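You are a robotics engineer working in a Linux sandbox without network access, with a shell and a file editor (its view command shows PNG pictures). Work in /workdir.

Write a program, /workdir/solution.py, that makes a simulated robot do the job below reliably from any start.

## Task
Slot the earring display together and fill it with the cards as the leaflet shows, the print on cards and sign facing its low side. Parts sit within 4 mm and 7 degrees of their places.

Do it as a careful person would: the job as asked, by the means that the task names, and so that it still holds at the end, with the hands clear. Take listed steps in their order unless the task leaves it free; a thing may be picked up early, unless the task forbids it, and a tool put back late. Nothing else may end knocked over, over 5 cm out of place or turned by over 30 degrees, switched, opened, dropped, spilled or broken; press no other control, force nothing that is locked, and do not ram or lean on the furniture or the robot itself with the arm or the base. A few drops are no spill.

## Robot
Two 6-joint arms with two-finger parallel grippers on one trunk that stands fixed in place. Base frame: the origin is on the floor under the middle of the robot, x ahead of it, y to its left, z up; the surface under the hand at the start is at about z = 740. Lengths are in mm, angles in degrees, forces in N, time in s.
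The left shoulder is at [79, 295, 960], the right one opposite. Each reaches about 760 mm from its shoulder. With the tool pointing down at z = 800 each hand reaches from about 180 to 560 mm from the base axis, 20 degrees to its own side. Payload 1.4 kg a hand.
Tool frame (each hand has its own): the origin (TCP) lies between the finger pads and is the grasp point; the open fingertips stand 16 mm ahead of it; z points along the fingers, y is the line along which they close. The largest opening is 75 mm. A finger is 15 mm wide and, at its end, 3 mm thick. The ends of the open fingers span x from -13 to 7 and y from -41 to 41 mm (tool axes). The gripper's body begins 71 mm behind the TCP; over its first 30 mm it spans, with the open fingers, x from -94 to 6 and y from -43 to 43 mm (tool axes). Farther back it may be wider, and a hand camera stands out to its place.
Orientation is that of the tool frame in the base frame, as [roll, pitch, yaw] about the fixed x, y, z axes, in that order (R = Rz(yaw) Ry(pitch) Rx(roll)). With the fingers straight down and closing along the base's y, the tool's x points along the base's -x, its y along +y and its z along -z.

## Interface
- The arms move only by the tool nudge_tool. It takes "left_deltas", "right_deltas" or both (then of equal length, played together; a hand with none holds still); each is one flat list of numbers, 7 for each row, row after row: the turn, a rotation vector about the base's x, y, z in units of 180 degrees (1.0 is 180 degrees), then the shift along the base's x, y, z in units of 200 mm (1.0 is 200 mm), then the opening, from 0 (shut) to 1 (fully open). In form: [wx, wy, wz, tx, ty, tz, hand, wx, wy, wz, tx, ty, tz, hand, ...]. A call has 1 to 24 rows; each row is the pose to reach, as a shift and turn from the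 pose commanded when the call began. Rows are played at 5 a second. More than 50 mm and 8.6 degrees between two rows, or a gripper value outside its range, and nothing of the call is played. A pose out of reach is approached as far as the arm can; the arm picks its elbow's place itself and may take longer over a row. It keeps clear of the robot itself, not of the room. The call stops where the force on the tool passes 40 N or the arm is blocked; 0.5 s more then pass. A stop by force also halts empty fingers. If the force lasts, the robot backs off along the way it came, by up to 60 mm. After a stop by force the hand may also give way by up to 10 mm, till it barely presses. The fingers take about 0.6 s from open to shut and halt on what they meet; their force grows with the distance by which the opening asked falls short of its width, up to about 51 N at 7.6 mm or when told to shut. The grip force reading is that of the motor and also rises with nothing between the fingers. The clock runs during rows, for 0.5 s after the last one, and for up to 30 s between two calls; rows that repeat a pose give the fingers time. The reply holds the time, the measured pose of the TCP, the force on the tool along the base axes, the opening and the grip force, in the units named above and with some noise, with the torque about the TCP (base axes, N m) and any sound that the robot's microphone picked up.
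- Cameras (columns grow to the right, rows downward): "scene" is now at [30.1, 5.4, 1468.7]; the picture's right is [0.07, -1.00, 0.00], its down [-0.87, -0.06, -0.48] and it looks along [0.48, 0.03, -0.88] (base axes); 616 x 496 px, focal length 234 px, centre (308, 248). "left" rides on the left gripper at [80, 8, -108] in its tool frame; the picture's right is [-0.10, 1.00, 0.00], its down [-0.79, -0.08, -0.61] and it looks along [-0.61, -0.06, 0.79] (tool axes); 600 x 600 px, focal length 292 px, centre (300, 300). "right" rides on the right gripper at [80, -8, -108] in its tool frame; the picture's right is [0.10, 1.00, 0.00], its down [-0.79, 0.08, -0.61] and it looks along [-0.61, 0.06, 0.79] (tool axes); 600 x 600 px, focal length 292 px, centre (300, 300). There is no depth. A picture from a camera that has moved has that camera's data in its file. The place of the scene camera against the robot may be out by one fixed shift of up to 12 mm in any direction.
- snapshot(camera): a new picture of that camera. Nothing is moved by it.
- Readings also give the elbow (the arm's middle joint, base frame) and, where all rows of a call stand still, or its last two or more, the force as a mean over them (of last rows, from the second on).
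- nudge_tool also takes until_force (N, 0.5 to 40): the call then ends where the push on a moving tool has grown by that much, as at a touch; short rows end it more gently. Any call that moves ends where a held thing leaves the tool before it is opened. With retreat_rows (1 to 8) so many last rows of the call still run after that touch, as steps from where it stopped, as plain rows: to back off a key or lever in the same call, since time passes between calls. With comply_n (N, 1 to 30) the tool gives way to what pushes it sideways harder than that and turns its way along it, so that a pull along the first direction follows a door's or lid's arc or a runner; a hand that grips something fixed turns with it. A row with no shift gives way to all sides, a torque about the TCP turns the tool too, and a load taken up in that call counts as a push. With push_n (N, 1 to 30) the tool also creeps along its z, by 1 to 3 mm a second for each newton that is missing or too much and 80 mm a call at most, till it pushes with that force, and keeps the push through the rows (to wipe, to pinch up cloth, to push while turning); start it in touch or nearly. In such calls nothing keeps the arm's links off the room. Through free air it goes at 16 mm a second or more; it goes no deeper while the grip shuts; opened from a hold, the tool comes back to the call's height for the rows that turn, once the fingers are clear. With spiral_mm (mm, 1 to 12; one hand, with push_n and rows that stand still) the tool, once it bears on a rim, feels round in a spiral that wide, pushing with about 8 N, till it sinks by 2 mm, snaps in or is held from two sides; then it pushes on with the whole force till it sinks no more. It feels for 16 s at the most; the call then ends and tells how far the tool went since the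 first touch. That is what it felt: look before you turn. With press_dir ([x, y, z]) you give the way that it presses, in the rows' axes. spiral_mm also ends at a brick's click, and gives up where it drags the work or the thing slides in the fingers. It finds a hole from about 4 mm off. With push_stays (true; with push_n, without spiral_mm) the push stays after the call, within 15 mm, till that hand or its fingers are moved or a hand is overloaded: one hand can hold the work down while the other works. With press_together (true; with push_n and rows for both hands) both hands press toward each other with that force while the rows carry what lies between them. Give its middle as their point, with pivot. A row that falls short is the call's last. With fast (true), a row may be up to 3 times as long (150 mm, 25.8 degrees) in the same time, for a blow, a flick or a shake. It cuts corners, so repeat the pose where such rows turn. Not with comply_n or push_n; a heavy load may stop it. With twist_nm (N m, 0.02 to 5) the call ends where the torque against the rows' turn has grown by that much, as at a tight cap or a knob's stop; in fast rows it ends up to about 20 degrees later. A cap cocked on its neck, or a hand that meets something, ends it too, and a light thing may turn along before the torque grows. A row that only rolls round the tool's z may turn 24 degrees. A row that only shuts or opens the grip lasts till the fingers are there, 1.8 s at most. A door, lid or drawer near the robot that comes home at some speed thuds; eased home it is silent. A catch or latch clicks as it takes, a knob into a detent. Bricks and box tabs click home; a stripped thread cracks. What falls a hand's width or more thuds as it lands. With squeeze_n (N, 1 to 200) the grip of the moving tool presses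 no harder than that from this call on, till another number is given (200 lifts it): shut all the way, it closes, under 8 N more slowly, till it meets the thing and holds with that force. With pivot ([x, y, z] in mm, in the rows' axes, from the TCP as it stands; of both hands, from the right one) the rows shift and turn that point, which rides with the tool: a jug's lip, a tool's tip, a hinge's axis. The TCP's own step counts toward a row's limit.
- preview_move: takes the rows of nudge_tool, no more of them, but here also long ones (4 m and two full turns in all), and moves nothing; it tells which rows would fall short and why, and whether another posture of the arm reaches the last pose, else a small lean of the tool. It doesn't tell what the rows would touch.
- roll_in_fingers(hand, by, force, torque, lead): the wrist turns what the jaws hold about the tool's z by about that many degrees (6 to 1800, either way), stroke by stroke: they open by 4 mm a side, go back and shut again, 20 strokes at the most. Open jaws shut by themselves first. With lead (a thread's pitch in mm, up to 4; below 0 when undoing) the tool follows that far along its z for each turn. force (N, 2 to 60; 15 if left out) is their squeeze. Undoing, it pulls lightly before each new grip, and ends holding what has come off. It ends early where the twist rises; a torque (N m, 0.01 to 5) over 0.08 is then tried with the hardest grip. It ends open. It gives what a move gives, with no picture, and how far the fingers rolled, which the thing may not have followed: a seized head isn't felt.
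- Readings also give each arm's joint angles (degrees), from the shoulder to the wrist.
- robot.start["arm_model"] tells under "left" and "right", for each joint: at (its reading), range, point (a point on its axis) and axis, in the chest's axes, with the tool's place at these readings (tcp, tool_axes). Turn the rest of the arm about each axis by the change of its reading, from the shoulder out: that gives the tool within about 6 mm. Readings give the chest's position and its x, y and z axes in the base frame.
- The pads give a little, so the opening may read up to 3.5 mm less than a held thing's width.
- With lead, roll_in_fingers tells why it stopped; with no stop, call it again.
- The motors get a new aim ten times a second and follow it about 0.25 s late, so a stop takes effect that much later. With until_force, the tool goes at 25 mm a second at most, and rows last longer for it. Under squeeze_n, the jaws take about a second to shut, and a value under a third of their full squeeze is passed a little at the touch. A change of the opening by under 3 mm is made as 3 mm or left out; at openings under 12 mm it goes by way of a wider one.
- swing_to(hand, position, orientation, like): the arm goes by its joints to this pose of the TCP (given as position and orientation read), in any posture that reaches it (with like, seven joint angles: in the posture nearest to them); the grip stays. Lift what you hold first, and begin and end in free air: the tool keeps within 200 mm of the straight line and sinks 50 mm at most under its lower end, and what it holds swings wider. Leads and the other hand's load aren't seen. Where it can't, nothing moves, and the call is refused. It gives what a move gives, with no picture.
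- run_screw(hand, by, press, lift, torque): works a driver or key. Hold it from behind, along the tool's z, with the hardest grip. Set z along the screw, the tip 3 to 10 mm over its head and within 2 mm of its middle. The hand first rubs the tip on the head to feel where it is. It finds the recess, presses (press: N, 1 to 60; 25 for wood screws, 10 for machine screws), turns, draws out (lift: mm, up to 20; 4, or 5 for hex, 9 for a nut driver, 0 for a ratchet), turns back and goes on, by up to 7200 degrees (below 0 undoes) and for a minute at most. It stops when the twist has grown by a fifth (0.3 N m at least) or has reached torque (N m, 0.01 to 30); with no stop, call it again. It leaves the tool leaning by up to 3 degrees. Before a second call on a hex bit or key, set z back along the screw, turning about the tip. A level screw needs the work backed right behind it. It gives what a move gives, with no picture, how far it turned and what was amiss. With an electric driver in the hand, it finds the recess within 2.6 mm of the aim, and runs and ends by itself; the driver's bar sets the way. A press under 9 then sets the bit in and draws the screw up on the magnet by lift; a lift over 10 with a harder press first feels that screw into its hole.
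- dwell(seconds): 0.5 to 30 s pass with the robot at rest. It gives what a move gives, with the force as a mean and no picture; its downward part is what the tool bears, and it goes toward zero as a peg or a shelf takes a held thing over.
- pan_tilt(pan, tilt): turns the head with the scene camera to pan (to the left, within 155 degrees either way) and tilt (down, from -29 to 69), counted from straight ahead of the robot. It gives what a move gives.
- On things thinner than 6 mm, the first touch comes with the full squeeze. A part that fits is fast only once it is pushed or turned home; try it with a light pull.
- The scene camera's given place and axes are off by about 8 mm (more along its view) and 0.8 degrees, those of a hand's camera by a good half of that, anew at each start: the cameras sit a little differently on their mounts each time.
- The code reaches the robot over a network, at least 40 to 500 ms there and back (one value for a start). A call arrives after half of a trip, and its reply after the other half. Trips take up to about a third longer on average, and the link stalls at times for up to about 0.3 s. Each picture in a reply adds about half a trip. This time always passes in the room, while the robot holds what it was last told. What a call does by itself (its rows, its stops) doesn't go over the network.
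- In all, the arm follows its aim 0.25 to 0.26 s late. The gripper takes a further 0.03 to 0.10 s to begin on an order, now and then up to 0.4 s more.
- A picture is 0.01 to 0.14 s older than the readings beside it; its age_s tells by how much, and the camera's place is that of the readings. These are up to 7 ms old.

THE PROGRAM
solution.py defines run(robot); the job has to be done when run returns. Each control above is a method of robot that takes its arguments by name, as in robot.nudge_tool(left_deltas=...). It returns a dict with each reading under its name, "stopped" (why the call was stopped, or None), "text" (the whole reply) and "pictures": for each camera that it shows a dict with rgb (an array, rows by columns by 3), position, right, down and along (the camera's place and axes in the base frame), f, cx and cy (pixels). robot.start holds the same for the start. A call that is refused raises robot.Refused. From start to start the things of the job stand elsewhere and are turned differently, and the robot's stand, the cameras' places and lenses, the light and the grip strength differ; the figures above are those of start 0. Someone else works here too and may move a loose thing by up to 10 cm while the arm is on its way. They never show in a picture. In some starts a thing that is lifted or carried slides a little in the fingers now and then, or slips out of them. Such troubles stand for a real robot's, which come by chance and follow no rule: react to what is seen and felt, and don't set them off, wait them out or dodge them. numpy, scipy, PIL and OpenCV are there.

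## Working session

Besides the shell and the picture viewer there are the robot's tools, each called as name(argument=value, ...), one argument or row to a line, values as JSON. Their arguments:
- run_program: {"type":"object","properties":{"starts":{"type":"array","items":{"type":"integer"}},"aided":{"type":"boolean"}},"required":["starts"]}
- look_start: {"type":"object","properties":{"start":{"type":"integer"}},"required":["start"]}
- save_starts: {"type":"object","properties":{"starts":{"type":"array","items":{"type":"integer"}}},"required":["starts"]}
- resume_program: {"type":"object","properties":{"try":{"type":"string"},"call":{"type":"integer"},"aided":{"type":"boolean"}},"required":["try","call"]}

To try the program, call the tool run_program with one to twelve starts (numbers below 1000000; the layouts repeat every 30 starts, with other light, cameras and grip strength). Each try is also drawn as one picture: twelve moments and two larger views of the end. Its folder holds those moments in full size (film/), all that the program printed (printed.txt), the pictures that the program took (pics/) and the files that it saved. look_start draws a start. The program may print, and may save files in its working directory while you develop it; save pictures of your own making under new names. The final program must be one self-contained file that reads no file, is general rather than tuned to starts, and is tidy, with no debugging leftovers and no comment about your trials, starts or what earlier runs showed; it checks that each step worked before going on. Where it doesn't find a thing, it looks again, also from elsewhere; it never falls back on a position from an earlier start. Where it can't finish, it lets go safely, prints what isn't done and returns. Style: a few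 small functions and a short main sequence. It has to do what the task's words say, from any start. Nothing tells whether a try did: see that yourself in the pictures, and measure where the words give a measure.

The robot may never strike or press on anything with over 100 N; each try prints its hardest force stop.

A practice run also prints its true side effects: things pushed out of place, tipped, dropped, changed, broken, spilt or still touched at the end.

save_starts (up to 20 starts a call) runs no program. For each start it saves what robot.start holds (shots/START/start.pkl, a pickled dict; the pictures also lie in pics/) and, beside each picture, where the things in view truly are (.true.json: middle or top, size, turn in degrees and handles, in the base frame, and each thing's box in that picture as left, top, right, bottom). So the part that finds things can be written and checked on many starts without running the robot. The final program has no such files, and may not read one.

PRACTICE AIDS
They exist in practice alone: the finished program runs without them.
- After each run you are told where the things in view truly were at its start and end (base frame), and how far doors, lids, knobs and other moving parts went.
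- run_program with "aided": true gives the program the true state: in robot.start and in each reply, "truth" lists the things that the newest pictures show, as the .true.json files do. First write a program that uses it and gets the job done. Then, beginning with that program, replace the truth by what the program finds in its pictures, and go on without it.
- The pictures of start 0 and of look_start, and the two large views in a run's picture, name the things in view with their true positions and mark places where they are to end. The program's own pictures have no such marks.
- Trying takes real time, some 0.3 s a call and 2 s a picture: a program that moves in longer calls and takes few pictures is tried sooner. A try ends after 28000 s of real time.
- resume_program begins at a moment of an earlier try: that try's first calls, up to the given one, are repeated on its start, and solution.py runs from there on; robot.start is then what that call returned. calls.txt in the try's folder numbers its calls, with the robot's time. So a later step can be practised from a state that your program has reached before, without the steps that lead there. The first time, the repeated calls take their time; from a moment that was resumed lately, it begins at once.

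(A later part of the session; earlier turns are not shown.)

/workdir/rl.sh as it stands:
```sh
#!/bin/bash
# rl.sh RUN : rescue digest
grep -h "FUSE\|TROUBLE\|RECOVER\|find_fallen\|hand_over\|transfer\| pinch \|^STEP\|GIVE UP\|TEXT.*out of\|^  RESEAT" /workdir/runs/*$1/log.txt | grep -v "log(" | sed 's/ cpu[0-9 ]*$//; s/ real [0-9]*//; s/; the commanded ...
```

```bash
cd /workdir && for s in 41 1 6 9; do echo "== $s"; ./rl.sh 035_start$s 125 | uniq -c -f1 | sed 's/^ *1 //' ; echo; done
```

```text
== 41
[0] [1]   FUSE rail 61
  TROUBLE the left : INJECTED slip
R43  65 t221 find_fallen rail mid[276.7 139.2 749.0] x[1.0 9.9 -0.0] y[-9.9 1.0 -0.1] z[-0.1 0.0 10.0] orientedTrue
[2]    TEXT 232 ["right hand out of reach, approached as far as the arm can: row 4 (row 4: the arm would meet the robot's body; s
  TROUBLE the right : out of reach
R232   TROUBLE the right arm fell short
  TROUBLE the right arm fell short
R239   TROUBLE the right arm fell short
      5 R242   TROUBLE the base is nowhere to be seen
GIVE UP

== 1
[0] [1] [2] [3]   FUSE rail 139
  TROUBLE the right : INJECTED slip
R164  182 t391 find_fallen rail mid[292.3 -67.5 749.7] x[-1.6 -9.9 0.0] y[9.9 -1.6 0.1] z[-0.1 0.0 10.0] orientedTrue
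rs rs rs [4] [5] [6]   FUSE green card 57
  TROUBLE the left : INJECTED slip
R782  801 t1462 find_fallen green card mid[413.6 270.5 775.3] x[-0.2 -10.0 0.0] y[10.0 -0.2 0.9] z[-0.9 0.0 10.0] orientedTrue
[7] [8]   FUSE sign 63
  TROUBLE the right : INJECTED slip
R856  878 t1641 find_fallen sign mid[437.9 -248.2 763.7] x[10.0 0.2 -0.3] y[-0.3 9.9 -1.5] z[0.3 1.5 9.9] orientedFalse
 887 t1660 pinch sign right True w2.2/3 F[0.0 -0.6 1.9]
 902 t1711 transfer right [50.0 0.0 42.0] tilt-48 flip0 q[20.0, 3.0, 153.0, -69.0, 20.0, 101.0]
 922 t1766 pinch sign left True w2.2/3 F[-1.1 1.3 0.2]
 927 t1785 hand_over sign now left
 932 t1799 transfer left [0.0 0.0 42.0] tilt36 flip1 q[-1.0, 11.0, 117.0, -11.0, -71.0, -59.0]
 951 t1850 pinch sign right True w2.2/3 F[-1.7 -0.4 0.3]
 955 t1864 hand_over sign now right
 960 t1878 transfer right [50.0 0.0 42.0] tilt-48 flip0 q[38.0, -11.0, 151.0, -47.0, -15.0, 91.0]
 976 t1911 pinch sign left True w2.2/3 F[-2.0 1.1 0.4]
 981 t1930 hand_over sign now left
 986 t1948 transfer left [0.0 0.0 42.0] tilt36 flip1 q[-5.0, -19.0, 133.0, -2.0, -25.0, -85.0]
 1002 t1978 pinch sign right True w2.2/3 F[-1.3 -2.9 -0.6]
 1006 t1992 hand_over sign now right
  TROUBLE there is no good grip on the sign
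R1006  1027 t2051 transfer right [50.0 0.0 42.0] tilt-48 flip1 q[25.0, -2.0, 102.0, 53.0, 22.0, 87.0]
 1044 t2091 pinch sign left True w1.9/3 F[-1.3 0.9 0.2]
 1048 t2104 hand_over sign now left
 1053 t2118 transfer left [0.0 0.0 42.0] tilt36 flip1 q[-48.0, -12.0, 124.0, 1.0, 13.0, 41.0]
 1069 t2152 pinch sign right True w2.2/3 F[-0.3 -1.6 -0.2]
 1073 t2168 hand_over sign now right
 1078 t2182 transfer right [50.0 0.0 42.0] tilt-48 flip0 q[41.0, 7.0, 130.0, -43.0, -3.0, 93.0]
 1095 t2222 pinch sign left True w2.5/3 F[-1.3 -0.3 1.2]
 1100 t2241 hand_over sign now left
 1105 t2254 transfer left [-25.0 0.0 42.0] tilt12 flip0 q[-7.0, -10.0, 132.0, -8.0, -34.0, -68.0]
 1120 t2285 pinch sign right True w2.2/3 F[-0.9 -1.5 0.7]
 1124 t2300 hand_over sign now right
  TROUBLE there is no good grip on the sign
R1124  1142 t2347 transfer right [50.0 0.0 42.0] tilt-48 flip0 q[64.0, 36.0, 105.0, -69.0, -59.0, -104.0]
 1161 t2398 pinch sign left True w3.1/3 F[-2.3 0.1 -0.2]
 1166 t2419 hand_over sign now left
 1171 t2433 transfer left [0.0 0.0 42.0] tilt36 flip1 q[-45.0, -7.0, 143.0, -39.0, 25.0, -97.0]
 1190 t2479 pinch sign right True w2.2/3 F[-2.0 -1.9 0.6]
 1195 t2498 hand_over sign now right
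 1200 t2512 transfer right [50.0 0.0 42.0] tilt-48 flip0 q[34.0, -33.0, 149.0, -14.0, -16.0, 88.0]
 1216 t2546 pinch sign left True w2.2/3 F[-1.6 2.3 -0.3]
 1221 t2564 hand_over sign now left
 1226 t2579 transfer left [0.0 0.0 42.0] tilt36 flip1 q[-48.0, 1.0, 131.0, -34.0, 15.0, -100.0]
 1242 t2615 pinch sign right True w2.2/3 F[-1.7 -1.3 -0.2]
 1247 t2633 hand_over sign now right
  TROUBLE there is no good grip on the sign
R1247  1259 t2665 transfer right [50.0 0.0 42.0] tilt-48 flip0 q[43.0, -4.0, 131.0, -20.0, -6.0, 98.0]
 1277 t2710 pinch sign left True w2.5/3 F[0.9 -0.2 0.9]
 1282 t2728 hand_over sign now left
 1287 t2741 transfer left [0.0 0.0 42.0] tilt24 flip0 q[-25.0, -8.0, 125.0, 15.0, -28.0, -89.0]
 1302 t2774 pinch sign right True w2.2/3 F[-1.5 -1.0 0.3]
 1306 t2788 hand_over sign now right
 1311 t2805 transfer right [50.0 0.0 42.0] tilt-48 flip0 q[65.0, 5.0, 141.0, -34.0, -47.0, -51.0]
 1328 t2847 pinch sign left True w2.2/3 F[-0.8 1.6 -0.1]
 1333 t2868 hand_over sign now left
 1338 t2885 transfer left [0.0 0.0 42.0] tilt36 flip0 q[-6.0, -39.0, 142.0, 29.0, -31.0, -83.0]
 1352 t2910 pinch sign right True w2.2/3 F[-0.5 -1.2 -0.2]
 1356 t2924 hand_over sign now right
  TROUBLE there is no good grip on the sign
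R1356  1369 t2959 transfer right [50.0 0.0 42.0] tilt-48 flip0 q[62.0, 4.0, 123.0, -16.0, -25.0, -48.0]
 1386 t2999 pinch sign left True w2.2/3 F[0.2 1.3 0.8]
 1391 t3017 hand_over sign now left
 1396 t3031 transfer left [0.0 0.0 42.0] tilt36 flip1 q[-0.0, 9.0, 155.0, -61.0, -41.0, -102.0]
 1412 t3066 pinch sign right True w2.2/3 F[-0.9 -1.5 0.2]
 1416 t3082 hand_over sign now right
 1421 t3094 transfer right [50.0 0.0 42.0] tilt-48 flip0 q[36.0, -2.0, 156.0, -55.0, -35.0, 96.0]
 1435 t3120 pinch sign left True w2.2/3 F[-2.6 1.8 -0.5]
 1440 t3142 hand_over sign now left
 1445 t3156 transfer left [0.0 0.0 42.0] tilt36 flip0 q[-12.0, 2.0, 125.0, 5.0, -48.0, -61.0]
 1460 t3190 pinch sign right True w2.2/3 F[-1.4 -1.7 1.1]
 1464 t3202 hand_over sign now right
  TROUBLE there is no good grip on the sign
R1464  1477 t3241 transfer right [50.0 0.0 42.0] tilt-48 flip0 q[54.0, -1.0, 127.0, -12.0, -24.0, -57.0]
 1495 t3284 pinch sign left True w2.2/3 F[-0.8 0.4 1.1]
 1500 t3301 hand_over sign now left
 1505 t3316 transfer left [0.0 0.0 42.0] tilt36 flip1 q[-12.0, 21.0, 113.0, -35.0, -65.0, -80.0]
 1521 t3354 pinch sign right True w2.2/3 F[-2.6 -1.1 -0.7]
 1525 t3368 hand_over sign now right
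 1530 t3380 transfer right [50.0 0.0 42.0] tilt-48 flip0 q[27.0, 13.0, 125.0, -33.0, 29.0, 100.0]
 1546 t3418 pinch sign left True w2.2/3 F[-1.9 -0.1 0.3]
 1550 t3433 hand_over sign now left
 1555 t3446 transfer left [0.0 0.0 42.0] tilt36 flip1 q[-48.0, 10.0, 149.0, -60.0, 30.0, -102.0]
 1571 t3477 pinch sign right True w2.2/3 F[-1.5 -1.7 1.0]
 1576 t3498 hand_over sign now right
  TROUBLE there is no good grip on the sign
R1576  1588 t3531 transfer right [50.0 0.0 42.0] tilt-48 flip0 q[11.0, -14.0, 144.0, -29.0, 24.0, 83.0]
 1606 t3572 pinch sign left True w2.2/3 F[-1.2 1.6 -0.6]
 1610 t3588 hand_over sign now left
 1616 t3606 transfer left [0.0 0.0 42.0] tilt36 flip1 q[-21.0, 1.0, 156.0, -71.0, -21.0, -103.0]
 1635 t3652 pinch sign right True w2.2/3 F[-1.6 -1.1 0.4]
 1640 t3672 hand_over sign now right
 1645 t3685 transfer right [50.0 0.0 42.0] tilt-48 flip0 q[63.0, 19.0, 138.0, -69.0, -51.0, 96.0]
 1662 t3724 pinch sign left True w2.8/3 F[0.0 1.0 0.5]
 1667 t3745 hand_over sign now left
 1673 t3762 transfer left [0.0 0.0 42.0] tilt36 flip1 q[-52.0, 8.0, 149.0, -59.0, 49.0, -101.0]
 1688 t3788 pinch sign right True w2.2/3 F[-0.6 -1.1 0.6]
 1693 t3808 hand_over sign now right
  TROUBLE there is no good grip on the sign
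GIVE UP

== 6
[0] [1]   TROUBLE there is no room to put a rail aside
R72 [2]   TROUBLE the side does not go in
R389 [3]   FUSE rail 355
  TROUBLE the left : INJECTED slip
R590  614 t1130 find_fallen rail mid[382.0 78.5 774.9] x[-3.0 9.3 -2.1] y[8.8 3.5 3.2] z[3.7 -0.9 -9.3] orientedFalse
 624 t1157 pinch rail left True w17.1/18 F[-1.2 0.8 0.7]
 649 t1239 transfer left [30.0 0.0 20.0] tilt0 flip0 q[-81.0, 13.0, 116.0, 29.0, 67.0, 83.0]
 665 t1274 pinch rail right True w17.6/18 F[1.0 0.9 0.7]
 671 t1299 hand_over rail now right
rs [4] rs   FUSE red card 82
  TROUBLE the right : INJECTED slip
R905  919 t1711 find_fallen red card mid[437.4 190.8 756.9] x[-1.8 -9.8 -0.0] y[0.0 0.0 -10.0] z[9.8 -1.8 -0.0] orientedTrue
 929 t1730 pinch red card left True w25.9/27 F[-1.2 -0.3 4.9]
  TROUBLE the left : stopped in row 5 (left hand): the held thing left the tool
R930  944 t1762 find_fallen red card mid[437.4 192.5 758.8] x[-1.8 -9.8 0.4] y[0.2 -0.4 -10.0] z[9.8 -1.8 0.3] orientedTrue
 953 t1782 pinch red card left True w24.9/27 F[-0.8 -0.6 4.5]
  TROUBLE the left : stopped in row 4 (left hand): the held thing left the tool
R954  969 t1818 find_fallen red card mid[438.2 190.3 757.4] x[-1.9 -9.8 -0.0] y[0.0 0.0 -10.0] z[9.8 -1.9 0.0] orientedTrue
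 978 t1838 pinch red card left True w26.1/27 F[0.6 -0.8 4.8]
 985 t1861 transfer left [0.0 0.0 59.0] tilt-10 flip1 q[-49.0, 5.0, 104.0, 20.0, -5.0, 31.0]
 1002 t1896 pinch red card right True w0.6/1.5 F[-1.5 -0.5 1.0]
 1006 t1909 hand_over red card now right
rs   FUSE red card 289
  TROUBLE the left : INJECTED slip
R1080  1099 t2070 find_fallen red card mid[414.7 77.7 749.4] x[-1.7 -9.0 -3.9] y[0.7 3.9 -9.2] z[9.8 -1.9 -0.0] orientedTrue
  TROUBLE the red card has fallen out of reach
R1099  1115 t2117 find_fallen red card mid[415.1 78.3 748.5] x[1.7 9.5 2.5] y[-1.4 -2.3 9.6] z[9.7 -2.0 1.0] orientedFalse
  TROUBLE the red card has fallen out of reach
R1115  1133 t2166 find_fallen red card mid[414.2 77.0 749.7] x[-1.7 -9.0 -3.9] y[-0.7 -3.9 9.2] z[-9.8 1.9 -0.0] orientedFalse
 1144 t2197 pinch red card right False w0.0/42 F[-0.2 -0.2 3.4]
  TROUBLE the red card could not be picked up
R1146  1166 t2258 find_fallen red card mid[415.1 81.4 749.3] x[1.7 9.1 3.9] y[-0.7 -3.8 9.2] z[9.8 -1.9 -0.0] orientedFalse
 1177 t2288 pinch red card right False w0.0/42 F[-1.2 -2.6 4.1]
  TROUBLE the red card could not be picked up
R1179  1200 t2350 find_fallen red card mid[417.2 84.1 749.7] x[1.9 9.0 4.0] y[-0.8 -3.9 9.2] z[9.8 -2.1 -0.0] orientedFalse
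 1212 t2386 pinch red card right False w36.9/42 F[-2.8 -3.3 5.5]
  TROUBLE the red card could not be picked up
R1214 [5]   FUSE yellow card 37
  TROUBLE the left : INJECTED slip
R1270  1286 t2539 find_fallen yellow card mid[510.1 248.4 757.5] x[-2.1 -9.8 0.1] y[0.2 -0.1 -10.0] z[9.8 -2.1 0.2] orientedTrue
 1295 t2556 pinch yellow card left True w26.2/27 F[2.5 -0.2 3.2]
 1302 t2579 transfer left [0.0 0.0 59.0] tilt-0 flip1 q[-45.0, 12.0, 82.0, 46.0, 8.0, 39.0]
 1318 t2609 pinch yellow card right True w0.8/1.5 F[0.1 -0.9 0.6]
 1322 t2622 hand_over yellow card now right
 1376 t2704 pinch yellow card right False w0.0/1.5 F[0.6 -0.6 1.0]
[6] rs [7] R1599  1619 t3114 find_fallen red card mid[419.4 65.1 746.2] x[-2.8 -9.6 0.2] y[0.1 0.2 10.0] z[-9.6 2.8 0.0] orientedFalse
  TROUBLE the red card has fallen out of reach
R1619  1634 t3152 find_fallen red card mid[419.3 63.8 745.0] x[-2.8 -9.6 0.1] y[-0.0 0.1 10.0] z[-9.6 2.8 -0.0] orientedFalse
  TROUBLE the red card has fallen out of reach
R1634  1659 t3228 find_fallen red card mid[419.2 64.8 745.8] x[-2.7 -9.6 -0.1] y[0.0 -0.1 10.0] z[-9.6 2.7 0.0] orientedFalse
  TROUBLE the red card has fallen out of reach
R1659  1677 t3283 find_fallen red card mid[419.2 65.3 745.9] x[-2.8 -9.6 0.2] y[0.1 0.2 10.0] z[-9.6 2.8 0.0] orientedFalse
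  TROUBLE the red card has fallen out of reach
R1677  1693 t3325 find_fallen red card mid[418.8 65.0 746.3] x[-2.7 -9.6 0.2] y[0.3 0.2 10.0] z[-9.6 2.7 0.2] orientedFalse
  TROUBLE the red card has fallen out of reach
R1693  1717 t3402 find_fallen red card mid[418.8 64.8 745.7] x[2.7 9.6 -0.1] y[-0.0 0.1 10.0] z[9.6 -2.7 0.0] orientedFalse
  TROUBLE the red card has fallen out of reach
R1717 [8]   FUSE sign 147
  TROUBLE the right : INJECTED slip
R1736  1749 t3477 find_fallen sign mid[528.5 -313.0 741.9] x[-9.9 -1.7 0.0] y[-0.0 0.0 10.0] z[-1.7 9.9 -0.0] orientedFalse
 1760 t3504 pinch sign right True w43.5/44 F[2.0 -0.7 5.1]
 1767 t3525 transfer right [-50.0 0.0 42.0] tilt-0 flip1 q[12.0, 20.0, 104.0, 42.0, 60.0, -25.0]
 1781 t3549 pinch sign left True w2.1/3 F[-1.3 1.6 0.0]
 1785 t3562 hand_over sign now left
  TROUBLE the sign cannot be handed over
R1790   TROUBLE the sign cannot be handed over
R1805  1819 t3663 transfer left [50.0 0.0 42.0] tilt-48 flip0 q[-17.0, -15.0, 146.0, -29.0, -3.0, -78.0]
 1836 t3708 pinch sign right True w1.9/3 F[-1.8 -0.9 0.5]
 1840 t3723 hand_over sign now right
[9] 

== 9
[0] [1] [2] [3] rs rs [4]   FUSE red card 201
  TROUBLE the left : INJECTED slip
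      5 R367   TROUBLE the red card has fallen out of sight
R517  535 t1233 pinch red card left False w3.9/1.5 F[0.2 0.1 0.9]
 545 t1246 pinch red card left False w3.1/1.5 F[-0.4 -0.1 0.9]
 555 t1264 pinch red card left False w4.4/1.5 F[-0.3 0.4 1.2]
 566 t1278 pinch red card left False w4.2/1.5 F[1.0 0.5 1.8]
  TROUBLE the red card could not be taken
R568  583 t1310 pinch red card left False w3.9/1.5 F[0.8 -1.3 0.8]
 594 t1330 pinch red card left False w4.7/1.5 F[-0.9 0.2 0.1]
 604 t1347 pinch red card left False w4.4/1.5 F[2.4 0.6 -0.2]
 615 t1361 pinch red card left False w3.9/1.5 F[-1.1 0.7 0.1]
  TROUBLE the red card could not be taken
R617  633 t1405 pinch red card right False w3.9/1.5 F[1.6 1.5 1.0]
 647 t1441 pinch red card left False w4.7/1.5 F[-0.3 1.4 3.0]
 663 t1478 pinch red card right False w3.4/1.5 F[0.2 0.2 1.7]
 677 t1503 pinch red card right False w4.2/1.5 F[1.5 1.1 2.5]
  TROUBLE the red card could not be taken
R679  696 t1547 pinch red card left False w4.4/1.5 F[-0.1 -0.5 0.8]
 706 t1561 pinch red card left False w3.9/1.5 F[0.3 -0.3 1.4]
 716 t1574 pinch red card left False w3.1/1.5 F[0.7 0.2 2.9]
 727 t1599 pinch red card left False w4.7/1.5 F[1.2 0.9 4.6]
  TROUBLE the red card could not be taken
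R729  746 t1638 pinch red card right False w3.6/1.5 F[0.6 0.5 0.8]
 760 t1672 pinch red card left False w4.2/1.5 F[-0.1 0.3 1.9]
 774 t1703 pinch red card right False w3.6/1.5 F[-0.1 -0.1 1.6]
 788 t1736 pinch red card left False w4.2/1.5 F[-0.7 -0.7 -0.5]
  TROUBLE the red card could not be taken
R790  808 t1784 pinch red card right False w4.7/1.5 F[-1.8 -2.7 0.2]
 819 t1804 pinch red card right False w4.2/1.5 F[-0.7 -2.3 0.3]
 830 t1823 pinch red card right False w4.4/1.5 F[0.0 -2.9 0.6]
 844 t1856 pinch red card left False w3.9/1.5 F[0.0 0.2 0.9]
  TROUBLE the red card could not be taken
R846  864 t1903 pinch red card right False w4.9/1.5 F[1.8 2.2 0.9]
 878 t1940 pinch red card left False w4.7/1.5 F[-0.2 0.7 0.5]
 889 t1965 pinch red card left False w4.2/1.5 F[0.2 0.5 1.0]
 903 t1997 pinch red card right False w3.6/1.5 F[0.0 1.0 0.3]
  TROUBLE the red card could not be taken
GIVE UP
```

```bash
cd /workdir && wc -l src/*.py && cat rl.sh
```

```text
   221 src/p1_geometry.py
   218 src/p2_belief.py
   339 src/p3_vision.py
   125 src/p4_arm.py
   219 src/p5_bench.py
   122 src/p6_survey.py
   402 src/p7_handling.py
   258 src/p8_rescue.py
   387 src/p9_job.py
  2291 total
#!/bin/bash
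# rl.sh RUN : rescue digest
grep -h "FUSE\|TROUBLE\|RECOVER\|find_fallen\|hand_over\|transfer\| pinch \|^STEP\|GIVE UP\|TEXT.*out of\|^  RESEAT" /workdir/runs/*$1/log.txt | grep -v "log(" | sed 's/ cpu[0-9 ]*$//; s/ real [0-9]*//; s/; the commanded.*//; s/arm was stopped//; s/ None$//' | cut -c1-${2:-140} | awk '/RECOVER/{printf "R%s ", $2; next} /^STEP/{printf "[%s] ", $2; next} /RESEAT/{printf "rs "; next} {print}'
```

```bash
cd /workdir && cat src/p9_job.py
```

```text
# ---------------------------------------------------------------- the display

SIDE_Z = 7.5
NOTCHES = ((36, 85), (-8, 55), (-52, 25))
CARD_Z = 8.0
POST_NOTCH = (62, 162)
HARD = 4.0
# on the base: the two sides, the sign, and the cards in the corners
PLACES = ([pose(x, 0, SIDE_Z, rz=90) for x in (-100, 100)] + [pose(0, POST_NOTCH[0], SIDE_Z + POST_NOTCH[1])]
          + [pose(x, y, SIDE_Z + z + CARD_Z) for x in (-62, 62) for y, z in NOTCHES[::2]])
# shut fingers laid over the far top edge of a rail, leaning along its y, the way that they draw it
HOOKS = grips([(x, 16 - over, abs(x) / 15 + 12 / over) for x in (0, -25, 25) for over in (14, 9, 4)], (0, -20, 20),
              [pose(0, -9, 18, rx=-lean) @ pose(y=-4) for lean in (20, 33, 46, 55)])


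def footprint(place, shape, border):
    """Points all over the ground that a thing covers, with a border."""
    x, y = shape.size[:2] / 2 + border
    return moved(place, np.mgrid[-x:x:21j, -y:y:9j, :1].reshape(3, -1).T)


def slide(stops):
    """Close poses on the table through these poses."""
    path = []
    for a, b in zip(stops, stops[1:]):
        shift, turn = (b - a)[:3, 3], heading(inv(a) @ b)
        count = int((norm(shift) + 2 * abs(turn)) / 12) + 1
        path += [pose(*shift * k / count) @ a @ pose(rz=turn * k / count) for k in range(1, count + 1)]
    return path


class Display(Rescue):
    """The steps of the leaflet."""

    def __init__(self, robot):
        super().__init__(robot)
        self.drawn = np.zeros(2)

    def holder_shift(self, site, obstacles):
        """The shift of the card holder, if any, after which all cards are easy to bring to a site."""
        def worst(shift):
            return min(max((reach(arm, shift @ level(card.pose) @ grip) - 3 * cost for arm, cost, grip in holds), default=0) for card in cards)
        cards = [card for card in self.cards if card.parent is self.holder]
        holds = [(arm, cost, grip) for arm in self.arms for cost, grip in HANDLES[CARD].grips
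                 if min(max(reach(arm, site @ place @ grip) for place in row) for row in (PLACES[3::2], PLACES[4::2])) > 3]
        shifts = [pose(far * np.cos(turn * RAD), far * np.sin(turn * RAD)) for far in (22, 33, 55, 75) for turn in range(90, 241, 15)]
        shifts = [shift for shift in shifts if gap(moved(shift, self.holder.solids), obstacles) > 8
                  and self.free[cell_of(footprint(shift @ self.holder.pose, CARD_HOLDER, 15))].all()]
        return max([np.eye(4)] + shifts, key=lambda s: min(worst(s), 7) - np.sqrt(norm(s[:3, 3])) / 2 + s[1, 3] / 50)

    def sites(self):
        """Places for the base on the free table, each with how well the hardest part can be set in there."""
        shift = self.holder_shift(pose(350, -20, TABLE_Z, rz=-90), self.stand.solids)
        holders = np.concatenate([self.stand.solids, self.holder.solids, moved(shift, self.holder.solids)])
        frame, hand = np.concatenate([moved(place, SIDE.solids) for place in PLACES[:2]]), np.concatenate([jaws(14), PALM])
        takings = [self.takings(part) for part in self.sides + [self.sign]]
        arm = min(self.arms, key=lambda a: norm((a.shoulder - self.holder.pose)[:2, 3]))
        plans = [plan for plan in self.takings(self.cards[4], shift) if plan.arm is arm]
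        takings += [[plan for plan in plans if gap(moved(place @ plan.grip, hand), frame) > 5] for place in PLACES[3:]]

        def handiness(site):
            merits = []
            for place, plans in zip(PLACES, takings):
                merits.append(-99)
                for plan in plans:
                    if plan.spare / 2 - plan.cost > merits[-1]:
                        merits[-1] = max(merits[-1], aimed(plan, site @ place).merit)
            post = min(norm(moved(site, np.array([-100, 62, 0])) - (shift @ card.pose)[:3, 3]) for card in self.cards)
            return 1.2 * min(merits[:5] + [(post - 85) / 8]) + np.clip(min(merits[5:]), 0, 3)
        sites, tried = [], self.random.uniform((260, -170, -120), (460, 90, -60), (4000, 3))
        for count in (200, 320):
            for x, y, yaw in tried:
                site = pose(x, y, self.table.pose[2, 3], rz=yaw)
                if len(sites) < count and self.free[cell_of(footprint(site, BASE, 2))].all():
                    room = gap(moved(site, BASE.solids), holders)
                    if room > 10:
                        sites.append((handiness(site) + room / 30, site))
            sites.sort(key=lambda s: -s[0])
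            tried = [unpose(site)[[0, 1, 5]] + self.random.normal(0, (8, 8, 3)) for _, site in sites[:10] * 40]
        return sites

    def path_to(self, site):
        """A way for the base to slide to a site past the holders, or None."""
        here, holders = level(self.base.pose), np.concatenate([self.stand.solids, self.holder.solids])
        need = min(13, gap(self.base.solids, holders), gap(moved(site, BASE.solids), holders)) - 1
        for size in np.linspace(0, 1, 60):
            end = site if abs(heading(inv(here) @ site)) < 90 + 20 * size * self.random.normal() else site @ pose(rz=180)
            direct = slide([here, end])
            middle = pose(*self.random.normal(0, 70 * size, 2)) @ direct[len(direct) // 2] @ pose(rz=self.random.normal(0, 40 * size))
            path = slide([here, middle, end])
            if all(gap(moved(place, BASE.solids), holders) > need and self.free[cell_of(footprint(place, BASE, -5))].all() for place in path):
                return path
        return None

    def in_the_way(self, path):
        swept = np.concatenate([moved(place, BASE.solids) for place in path])
        near = [rail for rail in self.rails if gap(rail.solids, swept) < min(18, gap(rail.solids, self.base.solids) - 1)]
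        return [rail for rail in self.rails if rail.parent in self.arms] or near, swept

    def choose_path(self):
        """The way of the base to a site where the hands reach all seats."""
        best = -50, None
        for merit, site in self.sites()[::3]:
            for part, place in zip(self.sides + [self.sign], PLACES):
                plan = self.plan(part, [site @ place]) if merit > best[0] else None
                merit = min(merit, plan.merit - 6) if plan else -99
            path = self.path_to(site) if merit > best[0] else None
            if path:
                best = max(best, (merit - len(path) / 30 - 0.2 * len(self.in_the_way(path)[0]), path), key=lambda b: b[0])
        if best[1] is None:
            raise Trouble("there is no place within reach to build the display")
        return best[1]

    def ease(self, rail, place):
        """How easy a rail would be to take from a place."""
        best = -9
        for plan in sorted(self.takings(rail, place @ inv(level(rail.pose))), key=lambda plan: plan.cost - plan.spare / 2):
            merit = plan.spare / 2 - plan.cost
            if merit + 8 > best and (room := self.bare_way(plan.arm, rail, place, place @ plan.grip)[1]) > 0:
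                best = max(best, merit + min(room, 8))
        return best

    def raking(self, rail):
        """The best way of drawing a rail over the table to where it is easier to take, or None."""
        others, now, options = self.solids(rail), self.ease(rail, level(rail.pose)), []
        for here in (level(rail.pose), level(rail.pose) @ pose(rz=180)) if now < 7 else ():
            path = list(itertools.takewhile(lambda place: gap(moved(place @ pose(y=12), RAIL.solids), others) > 6, slide([here, here @ pose(y=100)])))
            gains = [self.ease(rail, place) - now - k / 4 for k, place in enumerate(path)]
            for arm in (arm for arm in self.arms if not arm.held and max(gains, default=0) > 3):
                clear = self.clearance(arm, [rail], alone=True)
                for cost, hook in HOOKS:
                    spare = reach(arm, here @ hook)
                    steps = list(itertools.takewhile(lambda place: min(spare, reach(arm, place @ hook)) > 1
                                                     and clear(arm.joints(place @ hook), jaws(0)) > 2, path))
                    if max(gains[:len(steps)], default=0) > 3:
                        last = np.argmax(gains[:len(steps)])
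                        options.append(Plan(arm, hook, cost, spare, [here] + path[:last + 1], gains[last] + spare / 4 - cost))
        for plan in sorted(options, key=lambda plan: -plan.merit):
            if all(self.hook_way(plan.arm, rail, place @ plan.grip)[1] > 2 for place in (plan.goal[0], plan.goal[-1])):
                return plan
        return None

    def hook_way(self, arm, rail, tool):
        return self.way_out(arm, self.clearance(arm, [rail], alone=True), tool, jaws(0), 6)

    def rake(self, rail, plan):
        arm, before = plan.arm, level(rail.pose)
        way = self.hook_way(arm, rail, plan.goal[0] @ plan.grip)[0]
        arm.grip(0)
        self.travel(arm, way[-1], way)
        if self.confirm(arm, rail):
            path = [level(rail.pose) @ inv(before) @ place for place in plan.goal]
            way = self.hook_way(arm, rail, path[0] @ plan.grip)[0] or way
            arm.follow(way[::-1], pace=12)
            arm.follow([arm.joints(raised(place, -2) @ plan.grip) for place in path], pace=7)
            rail.put(self.table, self.lying(path[-1]), ROUGH)
            arm.follow(self.hook_way(arm, rail, path[-1] @ plan.grip)[0] or [arm.joints(raised(arm.pose, 30))], pace=16)
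            self.confirm(arm, rail)

    def bring_near(self, rail):
        """Rake a rail nearer to the hands if it is awkward to take where it lies."""
        for _ in range(3):
            if rail.parent is not self.table or not (plan := self.raking(rail)):
                return
            self.rake(rail, plan)

    def put_aside(self, rail, swept):
        """Lay a rail where it is easy to take and out of the way of the base."""
        self.bring_near(rail)
        others, places = np.concatenate([self.solids(rail), swept]), []
        for x, y, yaw in self.random.uniform((230, -560, -180), (600, 560, 180), (8000, 3)):
            place = pose(x, y, self.table.pose[2, 3], rz=yaw - 10 * np.sin(4 * yaw * RAD))
            room = gap(moved(place, RAIL.solids), others, 45) if self.free[cell_of(footprint(place, RAIL, 14))].all() else 0
            if room > 26:
                spare = max(reach(arm, place @ grip) for arm in self.arms for _, grip in HANDLES[RAIL].grips[:2])
                places.append((room / 10 + spare - norm((place - rail.pose)[:3, 3]) / 150, place))
        places = [place for _, place in sorted(places, key=lambda p: -p[0])]
        for first in range(0, len(places), 4):
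            if self.plan(rail, places[first:first + 4]):
                arm, goal = self.take(rail, lambda: places[first:first + 4])
                way = self.carry(arm, rail, goal)
                self.look(self.view(arm))
                arm.follow(way, pace=16)
                arm.hover(raised(goal, 5), inv(rail.seat), (4, 4, 2.5, 1.5, 0.8, 3))
                arm.pull(raised(arm.pose, goal[2, 3] - rail.pose[2, 3] - 2))
                self.release(arm, rail, self.table)
                return self.confirm(arm, rail)
        raise Trouble("there is no room to put a rail aside")

    def hauling(self, path):
        """The hold on an end wall of the base that takes it farthest along a path."""
        best = -99, None
        for plan in self.takings(self.base):
            arm, clear, steps = plan.arm, self.clearance(plan.arm, [self.base], alone=True), 0
            for place in path:
                q = arm.joints(place @ plan.grip)
                if arm.leeway(q) < 4 or clear(q, jaws(22)) < 7:
                    break
                steps += 1
            merit = steps + plan.spare / 4 - plan.cost
            if steps and merit > best[0] and self.bare_way(arm, self.base, None, self.base.pose @ plan.grip)[1] > 2:
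                best = merit, plan._replace(goal=path[:steps])
        if best[1] is None:
            raise Trouble("the base is out of reach")
        return best[1]

    def haul(self, plan):
        """Slide the base by an end wall."""
        base, arm = self.base, plan.arm
        self.travel(arm, arm.true_q, [arm.joints(place @ plan.grip) for place in plan.goal])
        if not self.close_on(base, plan):
            return False
        for place in plan.goal + plan.goal[-1:] * 4:
            if place is not plan.goal[-1] or norm(unpose(inv(place) @ base.pose)[[0, 1, 5]]) > 3:
                arm.pull(place @ inv(base.seat))
        self.release(arm, base, self.table)
        return self.confirm(arm, base)

    def set_base(self):
        """Slide the base to where both hands can work on it, its front towards the robot."""
        for rail in self.rails:
            self.bring_near(rail)
        path = self.choose_path()
        for _ in range(10):
            off = unpose(inv(path[-1]) @ self.base.pose)
            if norm(off[:2]) < 10 and abs(off[5]) < 3:
                if self.base.pose[0, 1] < 0:
                    self.base.turn(pose(rz=180))
                return
            rails, swept = self.in_the_way(path)
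            if rails:
                self.put_aside(rails[0], swept)
            else:
                self.haul(self.hauling(path))
                path = self.path_to(path[-1]) or self.choose_path()
        raise Trouble("the base does not slide to its place")

    def set_sides(self):
        self.mend()
        for side, place in zip(self.sides, PLACES):
            if side not in self.seats:
                self.fit_in(side, Seat(SIDE, [self.base], place))

    def set_rails(self):
        """The top rail comes first, as it holds the sides at the right distance for the others."""
        self.mend()
        for number, (y, z) in enumerate(NOTCHES):
            if self.rails[number] not in self.seats:
                seat = Seat(RAIL, self.sides, pose(y, 0, z))
                self.rails[number:] = sorted(self.rails[number:], key=lambda rail: (rail.parent not in self.arms, -self.merit(rail, seat)))
                rail = self.rails[number]
                self.bring_near(rail)
                if rail.parent is self.table and self.merit(rail, seat) == -99:
                    self.put_aside(rail, NOTHING)
                self.fit_in(rail, seat)
        for _ in range(3):
            if abs(self.lean()) > 0.9:
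                self.reseat(self.rails[0])
                self.mend()

    def waiting(self, colour):
        """The cards of a colour that are still to be set in."""
        return [card for card in self.cards if card.colour == colour and card not in self.seats and card not in self.lost]

    def slots(self, colour):
        """The free seats for cards of a colour."""
        seats = [Seat(CARD, [self.rails[CARD_COLOURS.index(colour)]], pose(x, 0, CARD_Z)) for x in (-62, 0, 62)]
        return [seat for seat in seats if all(norm(seat.offset(part)[:3]) > 15 for part in self.seats if part.shape is CARD)]

    def draw_holder(self, shift):
        """Slide the card holder by one of its cards."""
        holder, before = self.holder, self.holder.pose
        cards = sorted(self.group(holder)[1:], key=lambda card: norm(card.local[:2, 3] - (0, -20)))
        card, plan = next(((c, plan) for c in cards if (plan := self.plan(c, [shift @ level(c.pose)]))), (None, None))
        if plan is None or not self.close_on(card, plan):
            raise Trouble("the card holder could not be taken hold of")
        slot, place = pose(*(inv(before) @ card.pose)[:2, 3], 6), shift @ holder.pose
        try:
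            for step in slide([holder.pose, place]) + [place] * 3:
                if step is not place or norm((card.pose - place @ slot)[:2, 3]) > 4:
                    plan.arm.pull(step @ slot @ inv(card.seat))
        finally:
            holder.put(self.table, self.lying(card.pose @ inv(slot)), ROUGH)
            self.drawn += (holder.pose - before)[:2, 3]
            self.release(plan.arm, card, holder)
            card.put(holder, slot, SLOTTED[CARD])
        self.confirm(plan.arm, holder)

    def next_card(self, colour):
        """Share out the free slots among the cards, and give the farthest card with its slot.

        Where a card cannot be brought to a free slot, one that is in already moves on to make room for it.
        """
        seats = self.slots(colour)
        cards = [arm.held for arm in self.arms if arm.held] or self.waiting(colour)
        merits = np.array([[self.merit(card, seat) for seat in seats] for card in cards])
        pairs = sorted(zip(*linear_sum_assignment(np.exp(-merits / 4))), key=lambda pair: merits[pair])
        card, seat, worst = cards[pairs[0][0]], seats[pairs[0][1]], merits[pairs[0]]
        for other in self.seats:
            if (worst < HARD and other.colour == colour and card.parent not in self.arms and self.merit(other, seat) > HARD
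                    and any(aimed(plan, other.pose).merit + 5 > max(worst, 0) for plan in self.takings(card))):
                return other, seat
        k, j = max(np.argwhere(merits > HARD) if worst < HARD < merits.max() else pairs,
                   key=lambda pair: cards[pair[0]].local[1, 3] + merits[tuple(pair)] / 10)
        return cards[k], seats[j]

    def set_cards(self, colour):
        """Draw the holder near if need be, and slide it back before its last card is taken."""
        self.mend()
        while self.waiting(colour):
            left = len(self.group(self.holder)) - 1
            if left > 1 and not any(arm.held for arm in self.arms):
                shift = self.holder_shift(self.base.pose, self.solids(*self.group(self.holder)))
                if shift[:2, 3].any():
                    self.draw_holder(shift)
            elif left == 1 and norm(self.drawn) > 38 and not any(arm.held for arm in self.arms):
                self.draw_holder(pose(*unit(self.drawn) * 22 - self.drawn))
            self.fit_in(*self.next_card(colour))

    def set_lost_cards(self):
        """With the holder empty, there is more room to get at a card that fell."""
        for card in list(self.lost):
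            self.lost.remove(card)
            self.persist(self.set_cards, card.colour)

    def set_sign(self):
        self.mend()
        if self.sign not in self.seats:
            self.fit_in(self.sign, Seat(SIGN, self.sides, pose(POST_NOTCH[0], 0, POST_NOTCH[1])))

    def check(self):
        """Look the whole display over from both hands, and take them away."""
        for arm in self.arms:
            for rail in self.rails[::2]:
                self.behold(arm, rail, self.seats[rail], elsewhere=True)
            self.mend()
            self.park()

    def persist(self, step, *arguments):
        """Do a step; after a mishap, put things in order and go on with it. A card that is lost is left for the end."""
        mishaps, progress = 0, len(self.seats)
        while True:
            try:
                if mishaps or self.astray():
                    self.recover()
                return step(*arguments)
            except Trouble:
                mishaps, progress = 1 if len(self.seats) > progress else mishaps + 1, max(progress, len(self.seats))
                cards = [part for part in self.astray() if part.shape is CARD and part.parent is self.floor]
                if mishaps > 5 and cards:
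                    self.lost, mishaps = self.lost + cards, 1
                if mishaps > 7:
                    raise

    def give_up(self):
        """Lay down what the hands hold, and take them away."""
        for arm in self.arms:
            with contextlib.suppress(Trouble, self.robot.Refused):
                self.get_clear(arm)
                if arm.held:
                    self.lay_down(arm)
            with contextlib.suppress(Trouble, self.robot.Refused):
                self.travel(arm, arm.rest)

    def undone(self):
        parts = self.sides + self.rails + self.cards + [self.sign]
        return [part.name for part in parts if part not in self.seats or not self.seats[part].holds(part)]


def leaflet(display):
    """The steps in their order."""
    return ([(display.survey,), (display.set_base,), (display.set_sides,), (display.set_rails,)]
            + [(display.set_cards, colour) for colour in CARD_COLOURS] + [(display.set_lost_cards,), (display.set_sign,), (display.check,)])


def run(robot):
    display = Display(robot)
    try:
        for step in leaflet(display):
            display.persist(*step)
    except (Trouble, robot.Refused) as trouble:
        print(f"Stopped, as {trouble}.")
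        display.give_up()
    if display.undone():
        print("Not in place:", ", ".join(display.undone()))
```

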